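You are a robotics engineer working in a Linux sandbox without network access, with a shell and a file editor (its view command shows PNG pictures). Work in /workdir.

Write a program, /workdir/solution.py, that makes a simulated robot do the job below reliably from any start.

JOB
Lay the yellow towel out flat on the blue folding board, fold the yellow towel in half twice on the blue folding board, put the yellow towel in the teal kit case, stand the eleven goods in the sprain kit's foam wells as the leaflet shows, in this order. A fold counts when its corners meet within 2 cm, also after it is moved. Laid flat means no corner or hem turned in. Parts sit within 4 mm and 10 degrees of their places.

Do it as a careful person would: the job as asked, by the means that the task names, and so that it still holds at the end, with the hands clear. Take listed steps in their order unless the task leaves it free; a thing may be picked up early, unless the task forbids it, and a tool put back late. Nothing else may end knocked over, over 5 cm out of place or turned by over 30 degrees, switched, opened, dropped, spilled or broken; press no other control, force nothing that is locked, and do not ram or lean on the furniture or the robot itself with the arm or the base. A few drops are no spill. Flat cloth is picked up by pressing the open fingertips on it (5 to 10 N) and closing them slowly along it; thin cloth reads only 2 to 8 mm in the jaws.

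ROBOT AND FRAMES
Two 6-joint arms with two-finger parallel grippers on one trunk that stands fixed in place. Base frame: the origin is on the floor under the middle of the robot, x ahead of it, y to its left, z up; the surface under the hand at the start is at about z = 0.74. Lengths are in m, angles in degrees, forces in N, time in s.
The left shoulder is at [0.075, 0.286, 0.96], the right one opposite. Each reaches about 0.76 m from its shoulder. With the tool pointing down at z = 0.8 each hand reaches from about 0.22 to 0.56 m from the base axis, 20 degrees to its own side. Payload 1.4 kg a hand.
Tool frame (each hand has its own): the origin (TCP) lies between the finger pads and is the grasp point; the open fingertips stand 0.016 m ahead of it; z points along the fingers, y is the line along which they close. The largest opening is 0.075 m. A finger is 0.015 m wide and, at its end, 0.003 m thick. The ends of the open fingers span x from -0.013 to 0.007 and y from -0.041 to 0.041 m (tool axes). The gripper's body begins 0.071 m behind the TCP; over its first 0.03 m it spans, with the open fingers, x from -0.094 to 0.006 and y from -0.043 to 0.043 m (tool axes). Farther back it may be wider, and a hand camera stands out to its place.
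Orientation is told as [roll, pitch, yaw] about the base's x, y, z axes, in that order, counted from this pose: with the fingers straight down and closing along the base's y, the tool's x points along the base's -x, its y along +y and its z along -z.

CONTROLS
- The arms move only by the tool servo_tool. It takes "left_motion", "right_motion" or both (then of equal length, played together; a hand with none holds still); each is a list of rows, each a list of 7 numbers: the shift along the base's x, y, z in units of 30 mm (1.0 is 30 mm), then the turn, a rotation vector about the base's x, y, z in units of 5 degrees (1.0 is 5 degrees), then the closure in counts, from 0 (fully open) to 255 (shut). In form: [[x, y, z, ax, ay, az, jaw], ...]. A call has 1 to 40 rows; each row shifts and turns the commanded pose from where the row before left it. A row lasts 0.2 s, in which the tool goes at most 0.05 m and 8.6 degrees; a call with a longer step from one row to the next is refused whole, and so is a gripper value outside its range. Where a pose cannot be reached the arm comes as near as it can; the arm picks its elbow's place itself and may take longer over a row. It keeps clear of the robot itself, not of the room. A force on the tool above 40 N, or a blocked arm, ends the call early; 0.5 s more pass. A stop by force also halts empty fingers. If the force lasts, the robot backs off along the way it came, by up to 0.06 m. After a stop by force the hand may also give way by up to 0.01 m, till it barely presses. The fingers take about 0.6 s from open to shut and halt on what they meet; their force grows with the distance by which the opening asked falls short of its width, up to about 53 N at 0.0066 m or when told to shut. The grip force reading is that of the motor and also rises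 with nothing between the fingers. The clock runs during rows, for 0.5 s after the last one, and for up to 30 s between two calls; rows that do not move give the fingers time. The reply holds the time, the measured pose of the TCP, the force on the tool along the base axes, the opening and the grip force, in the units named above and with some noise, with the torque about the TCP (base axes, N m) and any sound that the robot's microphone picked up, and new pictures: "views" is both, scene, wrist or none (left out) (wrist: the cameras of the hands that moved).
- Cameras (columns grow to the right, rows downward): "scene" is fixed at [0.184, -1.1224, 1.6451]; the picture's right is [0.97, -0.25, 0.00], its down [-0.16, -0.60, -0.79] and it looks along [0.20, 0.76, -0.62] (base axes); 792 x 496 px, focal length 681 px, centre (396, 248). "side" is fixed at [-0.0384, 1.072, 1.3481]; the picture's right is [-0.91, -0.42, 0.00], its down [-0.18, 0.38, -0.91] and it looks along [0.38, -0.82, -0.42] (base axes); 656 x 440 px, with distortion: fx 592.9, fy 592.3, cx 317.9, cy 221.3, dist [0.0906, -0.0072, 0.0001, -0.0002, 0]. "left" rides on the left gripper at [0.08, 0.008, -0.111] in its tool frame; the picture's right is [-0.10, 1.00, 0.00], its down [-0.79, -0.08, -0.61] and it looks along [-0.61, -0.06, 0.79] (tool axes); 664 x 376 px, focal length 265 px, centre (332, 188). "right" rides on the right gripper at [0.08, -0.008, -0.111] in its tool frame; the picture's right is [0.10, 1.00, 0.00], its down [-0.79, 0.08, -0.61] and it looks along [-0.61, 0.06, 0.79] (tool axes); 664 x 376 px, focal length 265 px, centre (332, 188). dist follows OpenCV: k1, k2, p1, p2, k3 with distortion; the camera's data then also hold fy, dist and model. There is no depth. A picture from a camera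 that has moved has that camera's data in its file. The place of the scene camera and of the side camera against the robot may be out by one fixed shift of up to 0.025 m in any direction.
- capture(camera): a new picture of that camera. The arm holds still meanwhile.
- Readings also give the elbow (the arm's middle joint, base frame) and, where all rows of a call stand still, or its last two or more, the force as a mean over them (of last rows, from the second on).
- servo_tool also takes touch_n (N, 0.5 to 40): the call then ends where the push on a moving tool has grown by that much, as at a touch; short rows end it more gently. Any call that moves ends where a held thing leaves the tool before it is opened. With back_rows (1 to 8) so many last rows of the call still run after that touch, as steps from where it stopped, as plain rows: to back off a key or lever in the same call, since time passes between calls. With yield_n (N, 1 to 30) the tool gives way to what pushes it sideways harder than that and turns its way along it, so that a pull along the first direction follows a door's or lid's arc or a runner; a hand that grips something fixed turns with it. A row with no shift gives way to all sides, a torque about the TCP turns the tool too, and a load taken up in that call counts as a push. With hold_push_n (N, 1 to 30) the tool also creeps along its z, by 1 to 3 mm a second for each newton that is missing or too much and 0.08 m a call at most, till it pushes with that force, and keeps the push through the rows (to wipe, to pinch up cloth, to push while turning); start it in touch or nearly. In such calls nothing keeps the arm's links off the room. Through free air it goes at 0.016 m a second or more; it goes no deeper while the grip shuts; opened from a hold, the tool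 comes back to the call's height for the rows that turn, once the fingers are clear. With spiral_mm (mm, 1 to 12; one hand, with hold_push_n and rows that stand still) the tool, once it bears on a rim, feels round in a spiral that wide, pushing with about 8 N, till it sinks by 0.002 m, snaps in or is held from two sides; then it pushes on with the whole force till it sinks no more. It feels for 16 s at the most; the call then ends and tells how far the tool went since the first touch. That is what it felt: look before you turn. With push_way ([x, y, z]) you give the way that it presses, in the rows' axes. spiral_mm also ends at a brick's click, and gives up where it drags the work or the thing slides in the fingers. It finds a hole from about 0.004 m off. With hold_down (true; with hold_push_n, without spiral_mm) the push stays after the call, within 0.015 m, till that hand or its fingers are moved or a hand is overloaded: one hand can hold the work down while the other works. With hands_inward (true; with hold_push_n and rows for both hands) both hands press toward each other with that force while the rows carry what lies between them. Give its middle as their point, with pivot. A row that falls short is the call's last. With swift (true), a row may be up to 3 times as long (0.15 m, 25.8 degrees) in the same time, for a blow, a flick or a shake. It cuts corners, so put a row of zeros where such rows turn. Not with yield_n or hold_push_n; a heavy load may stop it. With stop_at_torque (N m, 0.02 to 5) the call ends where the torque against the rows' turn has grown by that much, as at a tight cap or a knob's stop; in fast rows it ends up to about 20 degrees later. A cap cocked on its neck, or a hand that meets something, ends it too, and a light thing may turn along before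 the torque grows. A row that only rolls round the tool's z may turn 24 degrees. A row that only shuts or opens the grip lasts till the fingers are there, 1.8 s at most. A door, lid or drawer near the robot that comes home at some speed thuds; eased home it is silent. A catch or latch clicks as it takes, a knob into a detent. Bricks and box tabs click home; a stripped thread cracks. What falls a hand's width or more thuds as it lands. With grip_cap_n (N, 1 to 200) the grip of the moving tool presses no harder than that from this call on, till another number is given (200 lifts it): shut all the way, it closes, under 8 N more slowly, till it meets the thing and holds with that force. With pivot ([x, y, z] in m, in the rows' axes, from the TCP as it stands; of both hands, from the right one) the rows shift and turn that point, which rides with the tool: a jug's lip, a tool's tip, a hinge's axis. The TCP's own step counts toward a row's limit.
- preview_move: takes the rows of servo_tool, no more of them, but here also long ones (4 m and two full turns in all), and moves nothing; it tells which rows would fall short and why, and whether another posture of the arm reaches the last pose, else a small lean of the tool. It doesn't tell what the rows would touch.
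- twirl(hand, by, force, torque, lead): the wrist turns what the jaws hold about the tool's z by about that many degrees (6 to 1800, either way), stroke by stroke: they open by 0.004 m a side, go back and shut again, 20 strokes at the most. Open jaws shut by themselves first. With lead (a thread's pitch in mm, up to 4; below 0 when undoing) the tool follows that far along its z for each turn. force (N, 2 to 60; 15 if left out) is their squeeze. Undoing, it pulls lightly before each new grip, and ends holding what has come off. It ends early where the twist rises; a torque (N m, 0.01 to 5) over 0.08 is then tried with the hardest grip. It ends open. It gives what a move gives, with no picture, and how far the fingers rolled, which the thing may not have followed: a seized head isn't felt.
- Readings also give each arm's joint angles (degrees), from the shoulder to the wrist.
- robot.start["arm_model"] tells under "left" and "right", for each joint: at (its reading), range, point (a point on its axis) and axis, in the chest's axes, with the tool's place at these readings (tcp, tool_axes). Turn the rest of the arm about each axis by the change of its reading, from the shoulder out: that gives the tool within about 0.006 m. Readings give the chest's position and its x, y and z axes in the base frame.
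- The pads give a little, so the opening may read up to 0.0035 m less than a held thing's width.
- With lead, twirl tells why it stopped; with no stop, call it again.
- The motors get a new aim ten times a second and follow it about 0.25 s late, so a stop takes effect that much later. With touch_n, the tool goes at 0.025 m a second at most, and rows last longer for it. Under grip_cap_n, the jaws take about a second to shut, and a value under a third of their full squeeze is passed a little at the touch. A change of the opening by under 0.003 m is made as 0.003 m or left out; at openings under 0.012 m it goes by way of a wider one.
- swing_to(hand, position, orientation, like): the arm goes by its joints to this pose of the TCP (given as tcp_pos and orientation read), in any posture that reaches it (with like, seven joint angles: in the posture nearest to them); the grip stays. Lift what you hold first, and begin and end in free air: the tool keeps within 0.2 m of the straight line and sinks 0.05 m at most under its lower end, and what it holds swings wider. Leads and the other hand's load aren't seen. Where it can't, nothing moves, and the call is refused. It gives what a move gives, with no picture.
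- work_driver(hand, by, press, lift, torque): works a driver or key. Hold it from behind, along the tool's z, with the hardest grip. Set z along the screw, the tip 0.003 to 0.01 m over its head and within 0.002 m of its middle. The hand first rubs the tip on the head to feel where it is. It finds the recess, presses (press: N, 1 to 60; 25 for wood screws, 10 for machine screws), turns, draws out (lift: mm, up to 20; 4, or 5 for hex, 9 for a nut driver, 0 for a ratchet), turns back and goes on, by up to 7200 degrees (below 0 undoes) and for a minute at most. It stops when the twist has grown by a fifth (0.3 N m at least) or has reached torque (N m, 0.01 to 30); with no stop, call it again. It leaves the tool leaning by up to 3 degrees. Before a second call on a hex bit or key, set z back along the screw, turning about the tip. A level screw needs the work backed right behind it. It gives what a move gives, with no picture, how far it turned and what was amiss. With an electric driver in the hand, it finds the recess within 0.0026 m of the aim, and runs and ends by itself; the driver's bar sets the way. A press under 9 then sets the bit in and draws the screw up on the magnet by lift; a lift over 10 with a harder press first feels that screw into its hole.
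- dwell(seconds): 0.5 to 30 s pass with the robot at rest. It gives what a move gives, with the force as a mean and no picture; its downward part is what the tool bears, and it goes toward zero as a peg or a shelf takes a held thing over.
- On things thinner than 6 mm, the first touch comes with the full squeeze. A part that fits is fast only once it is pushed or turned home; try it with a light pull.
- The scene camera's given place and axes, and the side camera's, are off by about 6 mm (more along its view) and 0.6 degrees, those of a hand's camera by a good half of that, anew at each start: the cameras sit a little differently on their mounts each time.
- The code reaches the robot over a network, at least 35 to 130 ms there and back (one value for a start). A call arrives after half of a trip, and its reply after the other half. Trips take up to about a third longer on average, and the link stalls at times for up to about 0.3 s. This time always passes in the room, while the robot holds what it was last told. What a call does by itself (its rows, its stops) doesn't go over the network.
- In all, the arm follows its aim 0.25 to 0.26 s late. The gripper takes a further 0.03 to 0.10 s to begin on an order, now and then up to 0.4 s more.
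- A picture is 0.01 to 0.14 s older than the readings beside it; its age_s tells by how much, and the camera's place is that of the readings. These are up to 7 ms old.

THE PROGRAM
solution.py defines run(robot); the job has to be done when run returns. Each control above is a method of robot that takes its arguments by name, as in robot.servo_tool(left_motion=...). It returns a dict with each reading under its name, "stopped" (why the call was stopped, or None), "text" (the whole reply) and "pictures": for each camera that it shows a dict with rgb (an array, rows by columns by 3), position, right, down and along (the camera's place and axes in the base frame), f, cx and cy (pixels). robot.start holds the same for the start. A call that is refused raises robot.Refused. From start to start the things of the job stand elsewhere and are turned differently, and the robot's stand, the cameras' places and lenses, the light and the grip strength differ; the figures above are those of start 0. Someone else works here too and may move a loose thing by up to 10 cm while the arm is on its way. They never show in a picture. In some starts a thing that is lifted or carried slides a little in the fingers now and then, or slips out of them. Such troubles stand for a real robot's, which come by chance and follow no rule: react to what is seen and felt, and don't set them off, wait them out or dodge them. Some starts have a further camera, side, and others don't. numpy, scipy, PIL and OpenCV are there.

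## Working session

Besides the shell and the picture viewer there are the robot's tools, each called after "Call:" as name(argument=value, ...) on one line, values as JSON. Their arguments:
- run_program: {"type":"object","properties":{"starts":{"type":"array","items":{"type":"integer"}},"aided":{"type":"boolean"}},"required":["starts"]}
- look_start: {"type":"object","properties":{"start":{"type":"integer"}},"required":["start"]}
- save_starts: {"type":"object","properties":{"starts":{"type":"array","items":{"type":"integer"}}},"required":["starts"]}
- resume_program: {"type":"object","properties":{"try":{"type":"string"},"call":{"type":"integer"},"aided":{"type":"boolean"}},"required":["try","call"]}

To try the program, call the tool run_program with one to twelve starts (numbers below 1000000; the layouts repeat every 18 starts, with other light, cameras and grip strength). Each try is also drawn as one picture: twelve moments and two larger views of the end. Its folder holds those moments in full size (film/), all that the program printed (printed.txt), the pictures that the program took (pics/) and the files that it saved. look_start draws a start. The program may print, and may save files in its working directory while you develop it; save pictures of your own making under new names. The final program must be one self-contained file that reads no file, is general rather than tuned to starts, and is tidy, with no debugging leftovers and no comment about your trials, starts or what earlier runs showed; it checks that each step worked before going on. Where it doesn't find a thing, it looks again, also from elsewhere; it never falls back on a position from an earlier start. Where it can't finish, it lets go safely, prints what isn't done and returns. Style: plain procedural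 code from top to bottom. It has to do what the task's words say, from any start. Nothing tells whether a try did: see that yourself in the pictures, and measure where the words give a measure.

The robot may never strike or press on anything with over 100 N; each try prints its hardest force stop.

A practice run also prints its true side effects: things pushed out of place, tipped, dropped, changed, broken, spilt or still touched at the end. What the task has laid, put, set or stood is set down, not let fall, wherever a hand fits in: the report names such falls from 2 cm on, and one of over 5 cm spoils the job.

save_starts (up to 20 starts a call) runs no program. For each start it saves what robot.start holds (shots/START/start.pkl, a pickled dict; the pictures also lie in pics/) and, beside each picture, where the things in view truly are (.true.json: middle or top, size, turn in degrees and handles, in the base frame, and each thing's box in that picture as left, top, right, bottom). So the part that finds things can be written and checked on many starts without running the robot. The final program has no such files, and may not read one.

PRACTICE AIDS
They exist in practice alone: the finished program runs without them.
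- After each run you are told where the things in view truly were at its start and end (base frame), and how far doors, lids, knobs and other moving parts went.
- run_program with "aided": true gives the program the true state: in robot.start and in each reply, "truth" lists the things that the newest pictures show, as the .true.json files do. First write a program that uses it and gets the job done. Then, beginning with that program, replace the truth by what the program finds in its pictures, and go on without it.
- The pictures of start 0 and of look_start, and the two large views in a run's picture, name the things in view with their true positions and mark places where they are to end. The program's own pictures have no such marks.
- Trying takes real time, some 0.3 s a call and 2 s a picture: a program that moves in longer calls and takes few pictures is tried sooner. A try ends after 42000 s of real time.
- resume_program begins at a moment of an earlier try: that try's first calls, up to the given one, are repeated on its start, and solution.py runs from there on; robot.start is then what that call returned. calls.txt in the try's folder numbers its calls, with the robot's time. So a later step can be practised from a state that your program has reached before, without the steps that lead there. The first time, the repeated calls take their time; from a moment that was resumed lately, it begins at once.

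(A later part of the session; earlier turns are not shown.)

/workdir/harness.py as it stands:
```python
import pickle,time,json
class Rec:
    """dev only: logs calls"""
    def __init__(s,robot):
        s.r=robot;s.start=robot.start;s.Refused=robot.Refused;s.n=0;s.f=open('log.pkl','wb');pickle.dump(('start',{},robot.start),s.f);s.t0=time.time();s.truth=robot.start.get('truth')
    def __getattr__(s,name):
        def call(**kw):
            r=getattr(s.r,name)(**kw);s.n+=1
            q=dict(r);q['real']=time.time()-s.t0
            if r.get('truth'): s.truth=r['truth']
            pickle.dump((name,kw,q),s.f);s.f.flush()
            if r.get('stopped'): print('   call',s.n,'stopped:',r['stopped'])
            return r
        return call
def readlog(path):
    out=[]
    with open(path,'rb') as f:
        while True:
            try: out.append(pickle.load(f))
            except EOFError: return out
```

```bash
cd /workdir; cat src/d_cloth_sight.py; sed -n 1,215p src/e_towel.py
```

```text
# -------------------------------------------------------------------------------------- seeing the towel

TOWEL_SIDES, MAP_STEP = np.array([0.27, 0.30]), 0.0015


def towel_shape(views, layers=1):
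    """The towel's outline as points 2 mm apart, anticlockwise, and which of them were clearly seen."""
    grid = level_grid(S.x[BOARD] - [0, 0.1, 0], BOARD_HALF + [0.1, 0.2], MAP_STEP)
    towel, ground, sure = np.zeros((3,) + grid.shape[:2], bool)
    for view in views:
        free = np.zeros(grid.shape[:2], bool)
        for z in (BOARD_Z, BOARD_Z + min(0.007 * layers - 0.0035, 0.02)):
            uv = project(view, at_height(grid, z))
            seen, yellow = in_sight(view, uv), sample(view.yellow, uv) > 0.45
            towel |= seen & yellow
            free |= seen & ~yellow & (sample(grow(view.blue | view.teal | view.pale, 2), uv) > 0.5)
        ground |= free
        sure |= free & (sight_error(view.pose[0], at_height(grid, BOARD_Z)) < 0.007)
    patches = ndimage.label(grow(grow(towel & ~ground, -2), 2))[0]
    sizes = np.bincount(patches.ravel(), minlength=2)[1:]
    if sizes.max() * MAP_STEP ** 2 < 0.02 * TOWEL_SIDES.prod():
        return None
    mask = ndimage.binary_fill_holes(towel & ~ground & grow(patches == sizes.argmax() + 1, 4))
    cells = max(cv2.findContours(mask.astype(np.uint8), cv2.RETR_EXTERNAL, cv2.CHAIN_APPROX_NONE)[0], key=len)[:, 0]
    line = ndimage.gaussian_filter1d(grid[cells[:, 1], cells[:, 0]], 1, axis=0, mode="wrap")
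    run = np.r_[0, np.cumsum(norm(np.diff(line, axis=0)))]
    even = np.arange(0, run[-1], 0.002)
    clear = grow(sure, 3)[cells[:, 1], cells[:, 0]]
    return SimpleNamespace(outline=np.c_[np.interp(even, run, line[:, 0]), np.interp(even, run, line[:, 1])],
                           clear=np.interp(even, run, clear) > 0.5,
                           spread=mask.sum() * MAP_STEP ** 2 / TOWEL_SIDES.prod(), views=views)


def cross(a, b):
    return a[..., 0] * b[..., 1] - a[..., 1] * b[..., 0]


def corner_at(shape, index):
    """The outline at an index as a corner: its point, its two hems, and whether it is a clean right angle."""
    tip, middles, hems, waves = shape.outline[index], [], [], []
    for side in (1, -1):
        points = np.take(shape.outline, index + side * np.arange(4, 21), 0, mode="wrap")
        middles.append(points.mean(0))
        hems.append(unit(points[9:].mean(0) - points[:8].mean(0)))
        waves.append(np.abs(cross(points - middles[-1], hems[-1])).max())
    meeting = middles[0] + hems[0] * cross(middles[1] - middles[0], hems[1]) / max(cross(*hems), 1e-3)
    sharp = norm(meeting - tip) < 0.008 and cross(*hems) > np.cos(20 * DEG)
    clean = sharp and max(waves) < 0.003 and np.take(shape.clear, index + np.arange(-12, 13), mode="wrap").all()
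    return SimpleNamespace(point=meeting if sharp else tip, hems=hems, index=index, clean=clean)


def corners_of(shape):
    """Every clearly seen place where the outline bends sharply outward."""
    ahead, behind = (np.roll(shape.outline, count, 0) - shape.outline for count in (-10, 10))
    bend = np.pi - (heading_of(behind) - heading_of(ahead)) % (2 * np.pi)
    peaks = (bend == ndimage.maximum_filter1d(bend, 21, mode="wrap")) & (bend > 35 * DEG) & shape.clear
    return [corner_at(shape, index) for index in np.flatnonzero(peaks)]


def outermost(shape, scores):
    """The corner of the outline that scores highest, clean ones being preferred."""
    best = np.where(shape.clear, scores, scores - 1).argmax()
    rivals = [c for c in corners_of(shape) if scores[c.index] > scores[best] - (0.025 if c.clean else 0.008)]
    return max(rivals, key=lambda c: scores[c.index] + 0.02 * c.clean, default=corner_at(shape, best))


def bulge(shape, a, b):
    """How far the outline strays from the straight line on its way from one corner to the next."""
    points = np.roll(shape.outline, -a.index, 0)[:(b.index - a.index) % len(shape.outline) + 1]
    return np.abs(cross(points - a.point, unit(b.point - a.point))).max()


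def four_corners(shape):
    """The outline's near right, far right, far left and near left corners."""
    yaw = wrap(cv2.minAreaRect(shape.outline.astype(np.float32))[2] * DEG, np.pi / 2)
    return [outermost(shape, shape.outline @ direction(yaw + turn * DEG)) for turn in (-135, -45, 45, 135)]


def sides_of(corners):
    points = np.array([corner.point for corner in corners])
    return norm(np.roll(points, -1, 0) - points)


def lies_flat(shape):
    corners = four_corners(shape)
    missing = min((np.tile(order, 2) - sides_of(corners) for order in (TOWEL_SIDES, TOWEL_SIDES[::-1])), key=norm)
    return (all(corner.clean for corner in corners) and missing.max() < 0.016 and shape.spread > 0.94
            and max(bulge(shape, corners[i - 1], corners[i]) for i in range(4)) < 0.012)


def long_way(shape):
    """The heading from the middle of the towel's right side to that of its left side."""
    corners = four_corners(shape)
    return heading_of(corners[2].point + corners[3].point - corners[0].point - corners[1].point)


def squared(shape, point, axis):
    """The corner near a point where the outermost hems of several layers would meet, given the heading of one."""
    frame = np.r_[point, axis]
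    local = to_frame(frame, shape.outline[norm(shape.outline - point) < 0.025])
    return SimpleNamespace(point=from_frame(frame, local.max(0)), axis=axis)


def outer_corner(shape, index):
    """One of the four corners of a folded towel, taken round all its layers."""
    return squared(shape, four_corners(shape)[index].point, long_way(shape) + (index + 1) * np.pi / 2)


def folded_as(shape, size, slack):
    """Whether the outline is a full rectangle that is about this deep and this long."""
    extent = np.ptp(to_frame(np.array([0, 0, long_way(shape) - np.pi / 2]), shape.outline), axis=0)
    return ((extent - size < slack).all() and (extent - size > -0.02).all()
            and shape.spread * TOWEL_SIDES.prod() > 0.8 * extent.prod())


def survey_towel(hand, points, layers=1, wanted=None):
    """Look at some points, then from elsewhere until the wanted part of the towel's outline is clear."""
    views, tried = [], []
    for _ in range(6):
        views.append(look_at(hand, at_height(points, BOARD_Z), BOARD_Z + 0.13, tried))
        shape = towel_shape(views, layers)
        if shape is None:
            points = patch(S.x[BOARD][:2] + [0, (0, -0.3, 0.15)[len(views) % 3]], 0.18)
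            continue
        unclear = ~shape.clear & (wanted(shape.outline) if wanted else True)
        if unclear.sum() < 5:
            break
        points = np.vstack([shape.outline[unclear][::4] + 0.015 * direction(a * np.pi / 2) for a in range(4)])
    if shape is None:
        raise Stuck("the towel is not to be seen")
    return shape


def look_again(hand, corner, layers=1, within=0.03):
    """A corner as a hand's camera sees it from where it is now, or None where it shows none."""
    shape = towel_shape([look(hand)], layers)
    found = [c for c in corners_of(shape) if norm(c.point - corner.point) < within] if shape else []
    seen = min(found, key=lambda c: norm(c.point - corner.point), default=None)
    return squared(shape, seen.point, corner.axis) if seen and layers > 1 else seen


# ------------------------------------------------------------------------------------ handling the towel

BESIDE, PINCHED, TOWEL_TIME = 0.017, 0.031, 1800


def cloth_grip(hand, point, inward, width, depth, layers, turns=(-10, 10), heading=None, other=None):
    """How to pinch the cloth at some depth within a point; the outer finger dips beside an edge of so many layers."""
    dip = np.arcsin((0.001 + 0.0025 * layers) / width) if layers else 0.0
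    turns, sides, tilts = combinations(np.linspace(*turns, 9) * DEG, [1, -1], np.arange(-40, 60, 2.5) * DEG)
    headings = inward + turns + sides * np.pi / 2
    axes = rot_z(headings) @ rot_x(-sides * dip) @ attitude(0, tilts)
    middles = at_height(point + depth * direction(inward + turns), BOARD_Z + 0.003 * max(layers, 1))
    cost = 2 * turns ** 2 + (tilts - 8 * DEG) ** 2 + (0 if heading is None else 0.2 * wrap(headings - heading) ** 2)
    pose, cost = easiest(hand, middles, axes, cost, width, S.q[OTHER[hand]] if other is None else other)
    inner = np.sign(pose[1][:2, 1] @ direction(inward))
    return SimpleNamespace(pose=pose, cost=cost, width=width, layers=layers, pin=FINGERTIPS + [0, inner * width / 2, 0],
                           inward=at_height(inner * pose[1][:2, 1], 0.0))


def corner_grips(choices):
    """How to pinch corners, each chosen with one of its two hems and a heading for the hand."""
    grips = {}
    for hand in sorted(choices, reverse=True):
        corner, hem, heading = choices[hand]
        other = OTHER[hand]
        if other in choices:
            posture = joints_for(other, grips[other].pose if grips else rest_pose(other))
        else:
            posture = S.q[other]
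        inward = heading_of(corner.hems[hem]) + (np.pi / 2, -np.pi / 2)[hem]
        grips[hand] = cloth_grip(hand, corner.point + BESIDE * corner.hems[hem], inward, 0.039, 0.0125, 1,
                                 ((-45, 10), (-10, 45))[hem], heading, posture)
        grips[hand].corner = corner.point
    return grips


def cost_of(grips):
    return sum(grip.cost for grip in grips.values())


def holds_cloth(hand):
    return 0.001 < opening(hand) < 0.04


def hover(grips):
    for hand in sorted(grips):
        if not np.isfinite(cost_of(grips)) or not travel(hand, shifted(grips[hand].pose, 0.075 * UP), grips[hand].width):
            raise Missed("the cloth is out of reach")


def press_and_close(grips):
    """Press the open fingertips on the cloth and close them slowly; notes in each grip where it took hold.

    At an edge the hand moves inward as it closes, so that the inner finger pins the cloth where it lies.
    """
    glide({hand: [shifted(grip.pose, 0.035 * UP), shifted(grip.pose, 0.001 * UP)] for hand, grip in grips.items()},
          [0.025, 0.015], {hand: grip.width for hand, grip in grips.items()}, free=False)
    if "out of reach" in S.reply["text"]:
        raise Missed("the cloth is out of reach")
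    bear_down(grips, 6)
    paths, widths, pushes = {}, {}, {}
    for hand, grip in grips.items():
        grip.spot = (tool_pose(hand)[0] + tool_pose(hand)[1] @ grip.pin)[:2]
        widths[hand] = np.linspace(opening(hand), 0, int(grip.width / 0.0048))
        slides = (opening(hand) - np.maximum(widths[hand] - 0.003, 0.0035 * grip.layers)) / 2 * (grip.layers > 0)
        paths[hand] = S.q[hand] + np.outer(slides, turns_for(hand, grip.inward))
        pushes[hand] = 1.5 * grip.inward - 6 * UP
    if not follow(paths, widths, pushes=pushes, hold_push_n=7, push_way=[0, 0, -1]):
        work_jaws({hand: np.zeros(2) for hand in grips}, free=False)
    for hand, grip in grips.items():
        grip.shut, grip.tip, grip.heading = tool_pose(hand), tip_of(hand), heading_now(hand)


def pinch(grips):
    """Take hold of the cloth and lift it a little; a hand that closes on nothing tries again farther in."""
    if not np.isfinite(cost_of(grips)):
        raise Missed("the cloth is out of reach")
    empty = grips
    for _ in range(3):
        press_and_close(empty)
        empty = {hand: grip for hand, grip in empty.items() if not holds_cloth(hand)}
        for grip in empty.values():
            grip.pose = shifted(grip.pose, 0.007 * grip.inward)
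        if not empty:
            break
    else:
        raise Missed("the fingers closed on nothing")
    lifts = {}
    for hand, grip in grips.items():
        slack = 0.004 * unit(tip_of(OTHER[hand]) - tip_of(hand)) * (S.jaw[OTHER[hand]] == 0)
        lifts[hand] = [shifted(grip.shut, slack + at_height(0.6 * (grip.spot - grip.tip[:2]), 0.035))]
    carry_cloth(lifts, 0.015)


def carry_cloth(plans, stride):
    """Move the hands through their poses, making sure that they keep hold of the cloth."""
    done = pursue(paths_through(plans, stride))
    if not all(holds_cloth(hand) for hand in plans):
        raise Missed("the towel slipped")
    if not done:
        raise Missed("the arm was stopped")


def pinch_corners(choices):
    """Pinch corners after a close look at them; gives the grips."""
    hover(corner_grips(choices))
    seen = {hand: look_again(hand, choice[0]) for hand, choice in choices.items()}
    if any(seen[hand] is None and choices[hand][0].clean for hand in choices):
        raise Missed("the corner is not where it was")
    for hand, (corner, *_) in choices.items():
        if seen[hand]:
            corner.point, corner.hems = seen[hand].point, (seen[hand] if seen[hand].clean else corner).hems
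    grips = corner_grips(choices)
    pinch(grips)
    return grips


def lead(ways, stride=0.03):
    """Lead the fingertips of one hand or both, with the cloth, through stops; gives their last poses."""
    plans = {}
    for hand, stops in ways.items():
        plans[hand], costs = zip(*[pose_for_tip(hand, *stop) for stop in stops])
        if not np.isfinite(costs).all():
            raise Missed("the towel's way is out of reach")
    carry_cloth(plans, stride)
    return {hand: poses[-1] for hand, poses in plans.items()}


def let_go(hands, sweep=(0, 0)):
    """Open the fingers and draw them off the cloth, sweeping its hem outward."""
    away = at_height(sweep, 0.0)
    steps = np.array([(0, 0, 0.008), (0.05, 0.001, 0.016), (0.12, 0.002, 0.024), (0.2, 0.004, 0.032),
                      (0.3, 0.006, 0.04), (0.5, 0.006, 0.04), (0.75, 0.007, 0.04), (0.95, 0.012, 0.04),
                      (1, 0.028, 0.04), (0.9, 0.05, 0.04), (0.7, 0.075, 0.04), (0.6, 0.09, 0.04)])
    paths = {hand: [joints_for(hand, shifted(tool_pose(hand), share * away + (z + slant * width / 2) * UP))
                    for share, z, width in steps]
             for hand in hands for slant in [max(abs(np.sin(roll_now(hand))) - 0.1, 0)]}
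    pursue(paths, {hand: np.clip(opening(hand), 0.004, 0.03) + steps[:, 2] for hand in hands})


def give_up_grips():
    """Set down on the board whatever the hands still hold of the towel."""
    tips = {hand: tip_of(hand) for hand in HANDS if S.jaw[hand] == 0 and holds_cloth(hand)}
    if not tips:
        return
    middle, plans = np.mean(list(tips.values()), 0), {}
    room = BOARD_HALF - (0.1 if middle[2] > BOARD_Z + 0.06 else 0.02)
    shift = np.clip(middle[:2], S.x[BOARD][:2] - room, S.x[BOARD][:2] + room) - middle[:2]
    for hand, tip in tips.items():
        stops = [pose_for_tip(hand, at_height(tip[:2] + shift, z), heading_now(hand)) for z in (tip[2], BOARD_Z + 0.025)]
        plans[hand] = [pose if np.isfinite(cost) else tool_pose(hand) for pose, cost in stops]
    glide(plans, 0.025)
    let_go(tips)


def lay_out(ends, headings, way, length, drag, low=0.022, tilt=10 * DEG):
    """Let the cloth hang from the hands, then draw it along `way` over the board till they are at their ends."""
    ways = {}
    for hand, end in ends.items():
        stops = [(length + drag - 0.04, length + 0.03), (length + drag, length + 0.03),
                 (length + drag - 0.025, length), (0.045, low + 0.025), (0, low)]
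        ways[hand] = [(at_height(end - back * direction(way), BOARD_Z + z), headings[hand], 0,
                       tilt if hand == "right" else 10 * DEG) for back, z in stops]
        first = 0.75 * tip_of(hand) + 0.25 * ways[hand][0][0]
        ways[hand].insert(0, (at_height(first, BOARD_Z + 0.55 * length), heading_now(hand)))
    return lead(ways, [0.03, 0.035, 0.015, 0.015, 0.025, 0.02])


# --------------------------------------------------------------------------------- laying the towel flat

def on_board(points, margin):
    return outside_box(to_frame(S.x[BOARD], points), BOARD_HALF).max() < margin


def near_right(depth):
    """Where the near right corner of a towel of this depth lies best for both arms."""
    near, right = S.x[BOARD][:2] - BOARD_HALF
    return np.array([np.clip(0.266, near + 0.018, near + 2 * BOARD_HALF[0] - depth - 0.006), right + 0.02])


def lay_sheet(span, hem, headings):
    """Lay the towel, held beside the ends of a hem this long, from the near side of the board to the far side."""
    depth = TOWEL_SIDES[int(hem < TOWEL_SIDES.mean() - 0.004)]
    end = near_right(depth) + [depth - PINCHED, (TOWEL_SIDES.sum() - depth - span) / 2 + 0.01]
    settle(lay_out({"right": end, "left": end + [0, span - 0.006]}, headings, 0, depth - PINCHED, 0.04), 0.004)
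    let_go(HANDS, (0.03, 0))


def pick_up(shape):
    """Pinch the towel with the left hand: a little way along a hem from a corner, or at the very end of a bundle."""
    middle, S.picks = shape.outline.mean(0), S.picks + 1
    away = shape.outline - middle
    scores = norm(away) + 0.02 * unit(away) @ direction(2.4 * S.picks) - 0.4 * S.bundled * away[:, 1]
    start = outermost(shape, scores)
    inset, layers, turn = (0.012, 1, 30) if S.bundled else (0.028, 0, 80)
    spots = [point + inset * unit(middle - point) for point in [start.point, *shape.outline[np.argsort(-scores)[::10]]]]
    if start.clean and not S.bundled:
        spots[:0] = [start.point + 0.07 * start.hems[i] + 0.024 * start.hems[1 - i] for i in np.roll((0, 1), S.picks)]
    S.bundled = False
    for spot in spots + [middle]:
        local = to_frame(S.x[CASE], spot)
        if outside_box(local, CASE_HALF) > 0.035 or outside_box(local - BAY_MIDDLE, BAY_HALF) < -0.035:
            grips = {"left": cloth_grip("left", spot, heading_of(middle - spot), 0.037, 0, layers, (-turn, turn), 0)}
            if np.isfinite(cost_of(grips)):
                hover(grips)
                seen = towel_shape(shape.views + [look("left")])
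                if seen is None or seen.spread < 0.75 * shape.spread:
                    raise Missed("the towel has been moved")
                return pinch(grips)
    raise Missed("the towel is out of reach")


def draw_tail():
```

```bash
cd /workdir; sed -n 215,430p src/e_towel.py; cat src/h_run.py; cat towdev.py; cat solution.py lib.py
```

```text
def draw_tail():
    """Draw the towel out over the board with the left hand so that a corner trails; gives a choice for pinching that."""
    line, length, height = near_right(0.2) + [0.085, 0.035], 0.335, 0.385
    for _ in range(2):
        park("right")
        lay_out({"left": line + [0, length]}, {"left": 0}, np.pi / 2, height, 0.06)
        held = tip_of("left")[:2]
        shape = survey_towel("right", patch(line + [0, 0.04], 0.1), wanted=lambda points: points[:, 1] < line[1] + 0.14)
        tail = outermost(shape, norm(shape.outline - held))
        length = norm(tail.point - held) - 0.015
        height, S.bundled = length + 0.035, length < 0.235
        if S.bundled:
            raise Missed("the towel hangs too short")
        choice = min(({"right": (tail, hem, None)} for hem in (0, 1)), key=lambda each: cost_of(corner_grips(each)))
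        if cost_of(corner_grips(choice)) < 3:
            break
    return choice


def unfurl(shape):
    """Get from a heap to two neighbouring corners: the one that trails, and the one that hangs lowest beside it."""
    pick_up(shape)
    span = norm(pinch_corners(draw_tail())["right"].spot - tip_of("left")[:2])
    end = near_right(0.2) + [0.02, 0.025]
    lay_out({"right": end, "left": end + [0, span - 0.004]}, {"right": 30 * DEG, "left": 0}, np.pi, 0.22, 0.05,
            0.016, 35 * DEG)
    let_go(["left"])
    shape = survey_towel("left", patch(end + [0.17, span / 2], 0.12), wanted=lambda points: points[:, 0] > end[0] + 0.1)
    apex = outermost(shape, shape.outline[:, 0])
    grip = pinch_corners({"left": (apex, 1, heading_of(apex.hems[1]) + np.pi)})["left"]
    span = np.clip(norm(grip.spot - tip_of("right")[:2]), *TOWEL_SIDES - 0.05)
    lay_sheet(span, span + 0.035, {"right": 10 * DEG, "left": 90 * DEG})


def hems_of(shape):
    """The pairs of corners with a hem between them, and their flaws; of a well spread towel also the rough sides."""
    corners = [corner for corner in corners_of(shape) if corner.clean]
    hems = [(a, b, 0) for a, b in zip(corners, corners[1:] + corners[:1])
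            if TOWEL_SIDES[0] - 0.035 < norm(a.point - b.point) < TOWEL_SIDES[1] + 0.012 and bulge(shape, a, b) < 0.025]
    for i in range(4 * int(shape.spread > 0.7)):
        ends = [four_corners(shape)[j] for j in (i - 1, i)]
        side, flaws = ends[1].point - ends[0].point, bulge(shape, *ends) / 0.02 + sum(not end.clean for end in ends)
        for end, along, hem in zip(ends, (unit(side), -unit(side)), (0, 1)):
            if not end.clean:
                end.point = end.point + along * np.clip(0.6 * (norm(side) - 0.23), 0, 0.035)
                end.hems[hem] = along
        if 0.19 < norm(side) < TOWEL_SIDES[1] + 0.02 and flaws < 4:
            hems.append((*ends, 2 + flaws))
    return hems


def best_hem(shape):
    """The hem that the hands can best take, as a choice of corner for each hand."""
    best, choice = np.inf, None
    for a, b, flaws in hems_of(shape):
        for pair in ({"left": (a, 0), "right": (b, 1)}, {"left": (b, 1), "right": (a, 0)}):
            way = heading_of(pair["left"][0].point - pair["right"][0].point)
            if abs(wrap(way - np.pi / 2)) < 105 * DEG:
                pair = {hand: (*pair[hand], way) for hand in HANDS}
                cost = cost_of(corner_grips(pair)) + wrap(way - np.pi / 2) ** 2 + flaws
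                if cost < best:
                    best, choice = cost, pair
    return choice


def spread_out(shape):
    """Bring the towel nearer to lying flat: lay it anew by one of its hems if one shows, else unfurl it."""
    choice = best_hem(shape) if shape.spread > 0.6 and S.relaid < 4 else None
    S.relaid = S.relaid + 1 if choice else 0
    if choice:
        left, right = map(pinch_corners(choice).get, HANDS)
        lay_sheet(norm(left.spot - right.spot), norm(left.corner - right.corner), dict.fromkeys(HANDS, np.pi / 2))
    else:
        unfurl(shape)
    return patch(near_right(0.285) + 0.14, 0.15)


def near_corners(corners):
    way = heading_of(corners[3].point - corners[0].point)
    return {"right": (corners[0], 1, way), "left": (corners[3], 0, way)}


def ready_to_fold(shape):
    """Whether the towel lies flat, on the board, and where the hands can fold it."""
    corners = four_corners(shape)
    points = np.array([corner.point for corner in corners])
    far_end = at_height(points[1] + [-PINCHED, BESIDE], BOARD_Z + 0.014)
    return (lies_flat(shape) and on_board(points, 0.007) and abs(heading_of(points[1] - points[0])) < 20 * DEG
            and cost_of(corner_grips(near_corners(corners))) < 3 and pose_for_tip("right", far_end, np.pi / 2)[1] < 2)


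# ------------------------------------------------------------------------------------- folding the towel

def bow(grips, goals, layers, offset, shares, heights):
    """Lead pinched corners along part of the bow over to their goals; gives the hands' last poses."""
    way = heading_of(sum(goals[hand].point - grip.corner for hand, grip in grips.items()))
    starts = {hand: grip.spot for hand, grip in grips.items()}
    ends = {hand: from_frame(np.r_[goals[hand].point, way],
                             to_frame(np.r_[grip.corner, way], grip.spot) * [-1, 1] + offset)
            for hand, grip in grips.items()}
    if len(grips) == 2:
        excess = max(norm(ends["left"] - ends["right"]) - norm(starts["left"] - starts["right"]) + 0.003, 0)
        for hand in HANDS:
            starts[hand] = starts[hand] - SIDE[hand] * 0.004 * direction(way + np.pi / 2)
            ends[hand] = ends[hand] - SIDE[hand] * excess / 2 * direction(way + np.pi / 2)
    high = np.mean([norm(ends[hand] - starts[hand]) for hand in grips]) / 2 + 0.007 * layers - 0.009
    ways = {}
    for hand, grip in grips.items():
        turn = np.clip(2 * wrap(way - np.pi / 2 - grip.heading, np.pi), -0.4, 0.4)
        ways[hand] = [(at_height(starts[hand] + share * (ends[hand] - starts[hand]),
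                                 BOARD_Z + max(height * high, 0.016 + 0.009 * layers)), grip.heading + share * turn)
                      for share, height in zip(shares, heights)]
    return lead(ways, 0.02)


def flip(grips, goals, layers, offset):
    """Carry the pinched corners over and lay them on their goals, with an offset onward and to the left."""
    way = heading_of(sum(goals[hand].point - grip.corner for hand, grip in grips.items()))
    bow(grips, goals, layers, offset, (0.15, 0.32, 0.52), (0.55, 0.85, 1))
    for hand, goal in goals.items():
        frame = np.r_[goal.point, way]
        shift = to_frame(frame, (look_again(hand, goal, layers, 0.035) or goal).point) * [1, hand == "left"]
        goal.point = from_frame(frame, shift * (0.75 if norm(shift) < 0.008 else 1))
    poses = bow(grips, goals, layers, offset, (0.7, 0.87, 0.96, 1), (0.88, 0.58, 0.36, 0))
    settle(poses, 0.002)
    carry_cloth({hand: [shifted(pose, -0.011 * UP)] for hand, pose in poses.items()}, 0.006)
    let_go(grips, (0.035 * layers - 0.005) * direction(way))


def first_fold(shape):
    """Fold the near hem onto the far one, with a hand beside each corner."""
    corners = four_corners(shape)
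    sides = sides_of(corners)
    S.size = TOWEL_SIDES if sides[0] + sides[2] < sides[1] + sides[3] else TOWEL_SIDES[::-1]
    flip(pinch_corners(near_corners(corners)), {"right": corners[1], "left": corners[2]}, 1, (0.001, 0.008))
    return patch(shape.outline.mean(0) + [0.07, 0], (0.08, 0.16))


def pinch_right_side(shape, beside, layers, width):
    """Pinch all layers on the right side, some way from the far corner; gives the towel's shape and the grip."""
    for close_look in (True, False):
        far = np.r_[outer_corner(shape, 1).point, long_way(shape)]
        local = to_frame(far, shape.outline)
        edge = from_frame(far, (local[np.abs(local[:, 1] - beside) < 0.012, 0].min(initial=0.02), beside))
        grip = cloth_grip("left", edge, far[2], width, width / 2 - 0.001 - 0.001 * layers, layers)
        if close_look:
            hover({"left": grip})
            before, shape = shape, towel_shape(shape.views + [look("left")], layers)
            if shape is None or shape.spread < 0.8 * before.spread:
                raise Missed("the towel has been moved")
    grip.corner = far[:2]
    pinch({"left": grip})
    if opening("left") < 0.0058:
        carry_cloth({"left": [shifted(grip.shut, at_height(grip.spot - grip.tip[:2], 0.008))]}, 0.015)
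        let_go(["left"], -0.06 * grip.inward)
        raise Missed("the fingers did not take all layers")
    return shape, grip


def second_fold(shape):
    """Fold the strip's right end onto its left end."""
    shape, grip = pinch_right_side(shape, 0.052, 2, 0.052)
    flip({"left": grip}, {"left": outer_corner(shape, 2)}, 2, (-0.003, 0))
    return patch(shape.outline.mean(0) + [0, 0.07], 0.085)


def put_in_case(shape):
    """Take the folded towel by the middle of its crease and draw it over the rim into the case's bay."""
    find_case("right")
    park("right")
    shape, grip = pinch_right_side(shape, S.size[0] / 4, 4, 0.058)
    lying = np.r_[shape.outline.mean(0), long_way(shape) - np.pi / 2]
    spot = to_frame(lying, grip.spot) - [0, 0.012]
    for stops in ([(0.2, 0.045)], [(0.13, 0.06), (0.07, 0.055), (0.02, 0.04), (0, 0.028)]):
        look("scene")
        bay = np.r_[from_frame(S.x[CASE], BAY_MIDDLE), S.x[CASE][2]]
        lead({"left": [(at_height(from_frame(bay, spot + [0, back]), BOARD_Z + z), grip.heading + bay[2] - lying[2])
                       for back, z in stops]}, 0.017)
    let_go(["left"], -0.015 * direction(bay[2] + np.pi / 2))
    return patch(bay[:2], 0.1)


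def has_reached(stage, shape):
    """Whether the towel lies flat (0), folded once (1), folded twice (2), or so folded in the case (3)."""
    if stage < 1:
        return stage < 0 or ready_to_fold(shape)
    if stage < 3:
        return folded_as(shape, S.size / [2, stage], 0.022) and on_board(shape.outline, 0.015)
    in_bay = outside_box(to_frame(S.x[CASE], shape.outline) - BAY_MIDDLE, BAY_HALF).max() < 0.003
    return folded_as(shape, S.size / 2, 0.022) and in_bay


def pack_towel():
    """Look at the towel and take the next step with it, starting over where a step has gone wrong."""
    S.picks, S.relaid, S.bundled = 0, 0, False
    stages, layers, points, begun = [-1], 1, patch(near_right(0.285) + 0.14, 0.15), S.reply["clock"]
    while S.reply["clock"] - begun < TOWEL_TIME:
        park("right")
        shape = survey_towel("left", points, layers)
        hoped = [stages[-1] + 1] + [stages[-1]] * (len(set(stages[-3:])) > 1) + [-1]
        stage = next(each for each in hoped if has_reached(each, shape))
        if stage == 3:
            return
        stages.append(stage)
        try:
            points = (spread_out, first_fold, second_fold, put_in_case)[stage + 1](shape)
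            layers = (1, 2, 4, 4)[stage + 1]
        except Missed:
            give_up_grips()
            points, layers = patch(shape.outline.mean(0), 0.14), (1, 1, 2, 4)[stage + 1]
    raise Stuck("the towel does not come to lie neatly")


# ----------------------------------------------------------------------------------------------- the job

def clear_hands():
    """Set down whatever is still held, and take both hands out of the way."""
    if S.held:
        with suppress(Missed):
            set_down()
    else:
        give_up_grips()
    if S.goods:
        cross_over(rest_pose("right"), OPEN)
    for hand in HANDS:
        park(hand)


def run(robot):
    set_up(robot)
    undone = ["folding the towel and putting it in the case", "standing the goods in their wells"]
    try:
        begin_calibration(robot.start["pictures"])
        for step in (pack_towel, stand_goods):
            step()
            undone.pop(0)
    except (Stuck, robot.Refused) as trouble:
        print(f"Not done: {' and '.join(undone)} ({trouble}).")
    clear_hands()
# dev wrappers for the towel: log every survey / pinch / miss with the truth. Logging never raises.
import re,contextlib
LIMIT=[85*60]
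@contextlib.contextmanager
def safe():
    try: yield
    except Exception: P('DEVERR',traceback.format_exc()[-300:].replace('\n',' '))
def slim(v): return dict(camera=v.camera,rgb=v.rgb.astype(np.uint8),pose=v.pose,f=v.f,centre=v.centre,hidden=v.hidden>0,located=getattr(v,'located',0),gain=(cv2.GaussianBlur(v.rgb,(0,0),.7)[100,300]+2)/v.shade[100,300])
def xygap():
    C=corners_true();D=norm((C[:,None]-C)[...,:2])*1000;return np.sort(D[np.triu_indices(4,1)]).round().astype(int)
def CT(): return ((corners_true()-[0,0,.746])*1000).round().astype(int).tolist()
def wrapper(name):
    def deco(f):
        old=globals()[name];globals()[name]=lambda *a,**k:f(old,*a,**k)
    return deco
DEV=SimpleNamespace(stage=-1,n=0,flip=None,mid=[])
@wrapper('survey_towel')
def _(old,hand,points,layers=1,wanted=None):
    if wanted is None and layers==1 and time.time()-S.robot.t0>LIMIT[0]: raise Stuck('dev time')
    shape=old(hand,points,layers,wanted)
    with safe():
        T=true_towel();NOTE[0]+=1;tag=('tail' if hand=='right' else 'apex') if wanted else 'bay' if layers==4 and shape.outline[:,1].mean()<S.x[BOARD][1]-.2 else 'L%d'%layers
        r=cv2.minAreaRect(shape.outline.astype(np.float32))
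        P('\n[%s m%d c%d t%d r%d sp%.2f/%s v%s]'%(tag,NOTE[0],S.robot.n,S.reply['clock'],(time.time()-S.robot.t0)/60,shape.spread,T['lies_open'],''.join(str(int(v.located)) for v in shape.views)),*((xygap()[[1,5]],CT(),np.round(r[1],3)) if layers>1 else ()))
        cv2.imwrite('m%02d.png'%NOTE[0],map_image(shape,[c.point for c in corners_of(shape) if c.clean],T,'%d.%d %s %s'%(start_no(),NOTE[0],tag,T['lies_open']))[...,::-1])
        if wanted is None:
            extra=[]
            if layers>1 and shape.spread<.6 and DEV.__dict__.get('extras',True):
                for i in (2,1)[:1+(layers==2)]:
                    c=four_corners(shape)[i].point
                    with safe(): extra.append(slim(look_at('left',at_height(patch(c,.04),BOARD_Z+.015),BOARD_Z+.085,[])))
            pickle.dump(dict(views=[slim(v) for v in shape.views],extra=extra,T=T,x=S.x,layers=layers,size=getattr(S,'size',None)),open('s%02d.pkl'%NOTE[0],'wb'));snapshot('snap%03d.pkl'%S.robot.n) if layers>1 or shape.spread>.94 else 0
    return shape
@wrapper('press_and_close')
def _(old,grips):
    old(grips)
    with safe(): P('close',*['%s %.1f t%d s%d,%d z%d'%(h[0],opening(h)*1000,np.arccos(-g.pose[1][2,2])/DEG,*to_frame(np.r_[g.spot,heading_of(g.inward)],g.tip)*1000,(g.tip[2]-BOARD_Z)*1000) for h,g in grips.items()])
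@wrapper('pinch')
def _(old,grips):
    with safe(): P('before',CT())
    old(grips)
    with safe(): S.robot.capture(camera='scene');P('after',CT());P('held',*['%s %.1f d%s'%(h[0],opening(h)*1000,np.sort((norm(corners_true()-tip_of(h))*1000).round().astype(int))[:2]) for h in grips])
@wrapper('give_up_grips')
def _(old):
    DEV.flip=None
    with safe():
        if sys.exc_info()[1]: P('MISSED',sys.exc_info()[1],(S.reply['stopped'] or '')[:70],re.findall(r'out of reach[^\n]*',S.reply['text'])[:1],[opening(h) for h in HANDS])
    old()
@wrapper('flip')
def _(old,grips,goals,layers,offset):
    with safe(): P('flip',layers,[(h[0],(g.corner*1000).round(),((g.spot-g.corner)*1000).round(),(goals[h].point*1000).round()) for h,g in grips.items()])
    DEV.flip=goals;DEV.mid=[];old(grips,goals,layers,offset)
@wrapper('let_go')
def _(old,hands,sweep=(0,0)):
    if DEV.flip:
        with safe(): vs=[slim(make_view(c,S.robot.capture(camera=c)['pictures'][c])) for c in ['scene',*hands]];pickle.dump(dict(views=vs,T=true_towel(),x=S.x,tools={h:tool_pose(h) for h in HANDS}),open('e%02d.pkl'%NOTE[0],'wb'))
        with safe(): P('end',[(h[0],(tip_of(h)*1000).round(),(DEV.flip[h].point*1000).round()) for h in hands if h in DEV.flip],CT())
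        P('mid',DEV.mid);DEV.flip=None
    old(hands,sweep)
@wrapper('look_again')
def _(old,hand,corner,layers=1,within=.03):
    r=old(hand,corner,layers,within)
    with safe():
        if DEV.flip: pickle.dump(dict(view=slim(DEV.view),T=true_towel(),x=S.x,goal=corner.point,tool=tool_pose(hand)),open('k%02d%s%d.pkl'%(NOTE[0],hand[0],len(DEV.mid)),'wb'))
    with safe():
        if DEV.flip: DEV.mid.append((hand[0],r and (r.point*1000).round().tolist(),CT()))
    return r
@wrapper('look')
def _(old,camera):
    DEV.view=old(camera);return DEV.view
import sys,os;sys.path.insert(0,'/workdir')
for f in ('lib','devlib','towdev','gooddev'): exec(open('/workdir/%s.py'%f).read())
job=run
def run(robot):
    try: job(Rec(robot));P('\nDONE')
    except Exception: P(traceback.format_exc()[-500:])
import glob
SRC=''.join(open(f).read() for f in sorted(glob.glob('/workdir/src/[a-y]_*.py')))
open('/workdir/tmp/all.py','w').write(SRC)
exec(compile(SRC,'/workdir/tmp/all.py','exec'))
import os,sys
if '/runs/' not in os.getcwd() and os.path.exists('/workdir/tmp/a.png'): os.remove('/workdir/tmp/a.png')
```

```bash
cd /workdir; cat tmp/p2.py; echo ------; cat tmp/fg.py; echo ------; cat tmp/flow.py; echo -----; cat tmp/v1.py; echo ----; cat offline.py; echo; python3 tmp/flow.py 026
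```

```text
import sys,re,glob,numpy as np,pickle
f=lambda v:'(%s)'%','.join('%d'%x for x in np.round(v))
for d in sorted(glob.glob(sys.argv[1]+'_start*'),key=lambda s:int(s.split('start')[-1])):
    L=[l.strip() for l in open(d+'/dev.txt') if not l.startswith('DEVERR')];s=d.split('start')[-1]
    for i in [k for k,l in enumerate(L) if l.startswith('flip 1') and L[k+1].startswith('end')]:
        g=eval(L[i][7:].replace('array',''))
        j=max(k for k in range(i) if L[k].startswith('before'))
        B=np.array(eval(L[j][7:]));A=np.array(eval([l for l in L[j:i] if l.startswith('after')][0][6:]))
        e,ct=L[i+1][4:].split(')] ');e=eval(e.replace('array','')+')]');E=np.array(eval(ct));mid=eval(L[i+2][4:])
        nx=[x for x in L[i:] if x.startswith('[L')];C=np.array(eval(re.search(r'\[\[.*\]\]',nx[0])[0])) if nx and '[[' in nx[0] else None
        o=[]
        for (h,c,sp,goal),(_,tip,g2) in zip(g,e):
            m=np.linalg.norm(B[:,:2]-goal,axis=1).argmin();n=np.linalg.norm(B[:,:2]-c,axis=1).argmin();mm=[x for x in mid if x[0]==h];M=np.array(mm[0][2])
            o.append(f'{h} goal{f(goal-B[m,:2])} pinch{f(A[m,:2]-B[m,:2])} up{f(M[m,:2]-A[m,:2])} look{"".join(f(x[1]-np.array(x[2])[m,:2]) if x[1] else "None" for x in mm)} down{f(E[m,:2]-M[m,:2])} err{f(np.array(g2)-E[m,:2])}'+(f' rel{f(C[m,:2]-E[m,:2])} TOP{f(C[n]-C[m])}' if C is not None else ''))
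        print(s,' | '.join(o))
------
import sys,re,glob,numpy as np
run=sys.argv[1]
A=lambda s:np.array(eval(re.sub(r'(?<=[\d.])\s+(?=[-\d])',',',s.replace('array',''))))
for d in sorted(glob.glob(f'/workdir/runs/{run}_start*'),key=lambda s:int(s.split('start')[-1])):
    L=[l.strip() for l in open(d+'/dev.txt')];s=d.split('start')[-1]
    for i,l in enumerate(L):
        if l.startswith('flip') and i+1<len(L) and L[i+1].startswith('end'):
            g=eval(l[7:].replace('array',''));e,ct=L[i+1][4:].split(')] ');e=eval(e.replace('array','')+')]');ct=np.array(eval(ct))
            nx=[x for x in L[i:] if x.startswith('[L')]
            if not nx or '[[' not in nx[0]: continue
            C=np.array(eval(re.search(r'\[\[.*\]\]',nx[0])[0]))
            f=lambda v:'(%s)'%','.join('%d'%x for x in np.round(v))
            if l[5]=='1':
                o=[]
                for (h,c,sp,goal),(_,tip,g2) in zip(sorted(g),sorted(e)):
                    k=np.argsort(np.linalg.norm(C[:,:2]-g2,axis=1))[:2];k=k[np.argsort(-ct[k,0])];b,t=k
                    o.append(f'{h} spot{f(sp)} moved{f(C[b,:2]-goal)} seenerr{f(np.array(g2)-ct[b,:2])} tip-bot{f(np.array(tip)[:2]-ct[b,:2])} top-tip{f(C[t,:2]-np.array(tip)[:2])} TOP-BOT{f(C[t]-C[b])} z{C[b,2]}')
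                if sys.argv[2]=='1': print(s,' | '.join(o))
            elif sys.argv[2]=='2':
                (h,c,sp,goal),(_,tip,g2)=g[0],e[0];low=np.argsort(-ct[:,1])[:2];low=low[np.argsort(ct[low,2])];up=[k for k in range(4) if k not in low];up=sorted(up,key=lambda k:C[k,2]);b=low[0]
                print(s,f'spot{f(sp)} goal-L0{f(np.array(g2)-ct[b,:2])} tip-L0{f(np.array(tip)[:2]-ct[b,:2])} held{[f(ct[k]-np.r_[ct[b,:2],0]) for k in up]} after',*[f(C[k]-np.r_[C[b,:2],0]) for k in [*low,*up]],'moved',f(C[b,:2]-goal),L[i-1][:22])
------
import sys,re
run=sys.argv[1]
import glob
for d in sorted(glob.glob(f'/workdir/runs/{run}_start*'),key=lambda s:int(s.split('start')[-1])):
    out=[]
    for l in open(d+'/dev.txt'):
        m=re.match(r'\[(\w+) m(\d+) c\d+ t(\d+) r(\d+) sp([\d.]+)/(\S+) v\d+\] ?(\[[^\]]*\])?',l)
        if m: out.append({'L1':'m%s:%s'%(m[2],m[5]),'tail':'t','apex':'a'}.get(m[1],'%s@%s%s'%(m[1],m[4],re.sub(r'\s+',' ',m[7] or ''))))
        elif l.startswith('MISSED'): out.append('!'+' '.join(l.split()[2:5]))
        elif l.startswith('V2'): out.append('V2'+'sp'['True' in l])
        elif l.startswith('V1'): out.append('V1')
        elif l.startswith('flip'): out.append('F'+l[5])
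    print(d.split('start')[-1],' '.join(out))
-----
import sys;sys.path.insert(0,'/workdir')
from offline import *
import re
run=sys.argv[1];tag=sys.argv[2];key=sys.argv[3];starts=[int(s) for s in sys.argv[4:]]
tiles=[]
for s in starts:
    boot(run,s)
    m=int(re.search(r'\[%s m(\d+)'%tag,open(f'/workdir/runs/{run}_start{s}/dev.txt').read())[1])
    d=load(run,s,m);C=np.array(d.T['own_corners'])
    vs=getattr(d,key)
    if not vs: continue
    v=vs[0];mid=d.shape.outline.mean(0)
    half=(.085,.17) if tag=='L2' else (.1,.1)
    g=level_grid(mid,half,.0006)[::-1,::-1];z=BOARD_Z+(.009 if tag=='L2' else .022)
    im=sample(v.rgb,project(v,at_height(g,z)));lum=im[...,:2].mean(-1);yel=sample(v.yellow,project(v,at_height(g,z)))>.5
    med=np.median(lum[yel]);im=np.clip((im/med-.55)/.6*255,0,255).astype(np.uint8).copy()
    px=lambda p:tuple(np.round((g[0,0]-np.asarray(p)[:2])[::-1]/.0006).astype(int).tolist())
    for p in C:
        q=on_level(v,project(v,p),z);cv2.circle(im,px(q),2,(255,0,0),-1)
    cv2.putText(im,'%d cam %s'%(s,(v.pose[0]-at_height(mid,BOARD_Z)).round(2)),(3,12),0,.42,(255,80,80));tiles.append(im)
n=3 if tag=='L2' else 4
while len(tiles)%n: tiles.append(np.zeros_like(tiles[0]))
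cv2.imwrite('/workdir/tmp/a.png',np.vstack([np.hstack(tiles[i:i+n]) for i in range(0,len(tiles),n)])[...,::-1])
----
import sys;sys.path.insert(0,'/workdir')
exec(open('/workdir/lib.py').read())
from harness import *
import fake,glob
np.set_printoptions(precision=3,suppress=True,linewidth=220)
def first(run,s):
    with open(f'/workdir/runs/{run}_start{s}/log.pkl','rb') as f: return pickle.load(f)[2]
def boot(run,s):
    rb=SimpleNamespace(start=first(run,s));set_up(rb);begin_calibration(rb.start['pictures'])
def revive(d):
    v=SimpleNamespace(**d);v.rgb=v.rgb.astype(np.float32);v.hidden=v.hidden.astype(np.float32);v.shade=(cv2.GaussianBlur(v.rgb,(0,0),.7)+2)/v.gain.astype(np.float32);paint(v);return v
def load(run,s,m):
    d=pickle.load(open(f'/workdir/runs/{run}_start{s}/s%02d.pkl'%m,'rb'));S.x=d['x'];S.size=d['size']
    for h in HANDS: S.q[h]=joints_for(h,rest_pose(h))
    d['views']=[revive(v) for v in d['views']];d['extra']=[revive(v) for v in d['extra']];d['shape']=towel_shape(d['views'],d['layers']);return SimpleNamespace(**d)

12 m1:0.33 t a m4:0.58 t a m7:0.52 t m9:0.49 t a m12:0.91 m13:1.02 F1 L2@67[ 9 300] F2 L4@71[ 6 14] bay@76[ 7 14]
14 m1:0.47 t a !is out of m4:0.44 t a m7:1.00 F1 L2@37[ 26 282] F2 L4@43[10 19] bay@48[10 26]
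15 m1:0.36 t a m4:0.67 t a m7:1.00 F1 L2@40[ 23 288] t a m11:0.97 m12:0.92 m13:0.87 m14:1.03 F1 L2@74[ 13 301] F2 L4@77[11 25] bay@81[ 8 25]
16 m1:0.40 t a m4:1.01 m5:0.91 m6:0.96 m7:1.01 F1 L2@41[ 25 283] F2 L4@47[22 32] bay@52[10 26]
17 m1:0.37 t a m4:0.91 m5:0.99 m6:1.01 m7:1.01 F1 L2@41[ 19 282] F2 L4@45[23 34] bay@50[16 31]
19 m1:0.36 t a m4:0.99 m5:1.02 F1 L2@31[ 18 301] F2 L4@35[11 20] bay@41[ 5 20]
23 m1:0.32 t !hangs too short) m3:0.48 t a m6:1.01 F1 L2@28[ 17 287] t !hangs too short) m9:0.42 t a m12:0.41 t !hangs too short) m14:0.32 t a m17:1.00 F1 L2@74[ 18 303] F2 L4@78[6 9] bay@82[ 3 12]
24 m1:0.40 t a m4:0.97 F1 L2@27[ 17 281] t a m8:0.69 m9:1.01 m10:1.02 F1 L2@59[ 19 282] F2 L4@63[13 23] bay@68[ 9 17]
27 m1:0.33 t a m4:0.86 m5:0.97 m6:1.01 m7:1.02 F1 L2@40[ 18 284] F2 L4@45[12 19] bay@51[10 16]
28 m1:0.39 t !hangs too short) m3:0.50 t a m6:0.23 t !hangs too short) m8:0.36 t a m11:0.43 t a m14:1.00 F1 L2@69[ 16 305] F2 L4@73[12 21] bay@77[ 7 15]
29 m1:0.38 t a m4:0.99 F1 L2@22[ 18 283] F2 L4@27[ 7 15] bay@34[ 6 13]
31 m1:0.36 t a m4:1.00 F1 L2@22[ 18 283] F2 L4@26[ 5 14] bay@32[ 3 13]
```

```bash
cd /workdir; cat runs/026_start14/dev.txt | cut -c1-420 | head -90
```

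```text
[L1 m1 c4 t7 r0 sp0.47/0.47 v11]
before [[508, 418, 3], [456, 305, 3], [606, 186, 3], [596, 384, 3]]
close l 0.0 t10 s-18,0 z1
close l 0.0 t10 s-17,0 z2
close l 3.4 t10 s-19,0 z4
after [[508, 418, 3], [456, 305, 3], [585, 217, 3], [594, 384, 3]]
held l 3.4 d[ 65 102]

[tail m2 c24 t55 r9 sp0.32/0.37 v11]
before [[331, 210, 3], [383, 304, 26], [410, 423, 9], [429, 292, 10]]
close r 3.6 t37 s4,-6 z9
after [[336, 213, 8], [384, 309, 26], [412, 426, 9], [422, 289, 11]]
held r 3.6 d[43 71]

[apex m3 c36 t82 r13 sp0.33/0.4 v1]
MISSED(the cloth is out of reach) MISSED the cloth is out of reach  [] [0.0748, 0.0036]

[L1 m4 c45 t101 r14 sp0.44/0.44 v111]
before [[383, 88, 9], [337, 200, 19], [382, 367, 35], [418, 141, 23]]
close l 3.8 t7 s-16,0 z6
after [[390, 89, 11], [342, 192, 19], [389, 369, 38], [404, 161, 33]]
held l 3.8 d[27 48]

[tail m5 c60 t134 r20 sp0.58/0.59 v111]
before [[287, 416, 8], [388, 154, 3], [425, 336, 3], [391, 455, 16]]
close r 3.6 t27 s-1,-6 z5
after [[287, 417, 8], [367, 181, 37], [426, 339, 3], [391, 456, 16]]
held r 3.6 d[  8 166]

[apex m6 c71 t158 r26 sp0.48/0.5 v1]
before [[469, 338, 3], [304, 132, 28], [496, 264, 3], [321, 401, 21]]
close l 3.6 t5 s-6,0 z0
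after [[470, 334, 3], [304, 132, 28], [471, 282, 24], [322, 398, 22]]
held l 3.6 d[16 64]

[L1 m7 c91 t202 r32 sp1.00/0.99 v111]
snapshot 91
before [[300, 103, 9], [589, 102, 3], [591, 370, 3], [297, 380, 3]]
close r 4.0 t11 s0,1 z2 l 4.0 t7 s-5,0 z0
after [[331, 109, 27], [589, 101, 3], [585, 376, 3], [319, 370, 37]]
held r 3.8 d[ 12 250] l 3.8 d[ 10 251]
flip 1 [('r', array([301., 105.]), array([33., 12.]), array([594., 100.])), ('l', array([299., 382.]), array([ 26., -16.]), array([589., 373.]))]
end [('r', array([558., 124., 762.]), array([590., 100.])), ('l', array([561., 368., 762.]), array([586., 376.]))] [[555, 117, 18], [591, 102, 3], [589, 372, 3], [561, 377, 14]]
mid [('r', [590.0, 118.0], [[447, 110, 111], [589, 101, 3], [585, 376, 3], [445, 373, 113]]), ('l', [585.0, 377.0], [[447, 111, 111], [589, 101, 3], [585, 376, 3], [445, 373, 113]])]

[L2 m8 c115 t248 r37 sp0.49/0.5 v11] [ 26 282] [[605, 120, 17], [586, 102, 3], [582, 377, 3], [582, 384, 21]] [0.15 0.29]
snapshot 119
before [[605, 120, 17], [586, 102, 3], [582, 377, 3], [582, 384, 21]]
close l 7.6 t21 s-8,-4 z2
after [[602, 144, 46], [582, 134, 19], [586, 369, 3], [585, 376, 20]]
held l 6.8 d[31 56]
flip 2 [('l', array([606., 113.]), array([-56.,  37.]), array([583., 394.]))]
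end [('l', array([539., 344., 771.]), array([590., 388.]))] [[593, 358, 43], [570, 334, 23], [585, 375, 3], [585, 383, 18]]
mid [('l', [590.0, 388.0], [[588, 268, 120], [566, 248, 96], [586, 369, 3], [585, 376, 20]])]

[L4 m9 c138 t288 r43 sp0.24/0.26 v11] [10 19] [[587, 389, 19], [570, 381, 29], [586, 375, 3], [586, 385, 13]] [0.146 0.138]
snapshot 140
before [[587, 389, 19], [570, 381, 29], [586, 375, 3], [586, 385, 13]]
close l 11.8 t13 s-8,-1 z6
after [[583, 392, 19], [565, 383, 27], [582, 380, 3], [582, 390, 13]]
held l 11.6 d[ 99 108]

[bay m10 c159 t328 r48 sp0.23/0.25 v11] [10 26] [[468, 24, 17], [452, 19, 25], [473, 34, 1], [468, 25, 11]] [0.137 0.148]
snapshot 161
s1+9 s2+1 s3+1 
0ban t-40 c1.7 g4 #170 see [-2,-1,0]0/0 w41 |11 [1,1,-1]11/12 |11 [1,2,-1]0/0 in =>  ok  [1,2,0]0/0 t383 r51 
1ban t-35 c1.3 g8 #185 see [0,-1,0]0/0 w41 |11 [0,1,-1]11/12 |11 [1,2,-1]1/1 in =>  ok  [1,2,0]0/0 t411 r53 
2jar t-22 c0.4 g12 #200 see [-1,3,0]0/0 w38 |11 [0,1,0]11/11 |11 [-1,1,1]5/2 in =>  ok  [-1,2,0]0/0 t441 r55 
3can t-32 c1.0 g16 #215 see [-2,0,0]0/0 w34 |11 [1,0,0]10/11 |11 [0,1,-1]1/2 in =>  ok  [0,2,0]0/0 t469 r57 
4rol t-29 c1.2 g20 #230 see [-1,4,0]0/0 w40 |10 [-1,0,2]13/13 |11 [0,0,1]1/4 OUT[5,-4,16] |10 [-1,0,1]11/10 |10 [-2,-1,1]1/4 in =>  ok  [2,0,0]0/0 t520 r60 
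5rol t-25 c0.8 g26 #254 see [-1,1,0]0/0 w41 |11 [-1,0,0]11/12 |11 [-1,0,0]1/3 OUT[4,-2,15] |11 [-1,0,1]11/10 |11 [-1,-1,2]1/3 in =>  ok  [-1,2,0]0/0 t563 r63 
6box t-22 c0.6 g32 #275 see [2,2,0]0/0 w21 |11 [0,0,-1]10/11 |11 [0,0,1]2/1 OUT[-1,-1,12] |11 [0,0,-1]16/15 |11 [-1,0,0]1/2 in =>  ok  [1,2,0]0/0 t606 r65 
7via t-22 c0.4 g38 #296 see [0,-3,0]0/0 w15 |11 [-1,-3,2]16/16 |11 [0,-2,2]0/2 in =>  ok  [-1,-1,0]0/0 t644 r67 
8via t-17 c0.3 g42 #314 see [0,0,0]0/0 w15 |11 [0,0,0]16/16 |10 [0,-1,1]2/0 in =>  ok  [1,-1,0]0/0 t676 r70 
9via t-14 c0.2 g46 #330 see [1,1,0]0/0 w15 |10 [0,1,0]15/16 |10 [0,2,0]0/1 in =>  ok  [0,2,0]0/0 t705 r71 
10via t-17 c0.6 g50 #345 see [1,0,0]0/0 w15 |10 [1,1,-1]15/16 |00 [-1,1,-3]5/1 in =>  ok  [0,1,0]0/0 t731 r73 => ban ok +1 [0,2,0]0/0 t738 r73 => jar ok +1 [0,2,0]0/0 t740 r73 => rol ok +1 [1,-1,0]0/0 t743 r73 => rol ok +1 [-1,2,0]0/0 t746 r73 => box ok +1 [1,2,0]0/0 t747 r74 => ban ok +2 [1,2,0]0/0 t755 r74 
DONE
```

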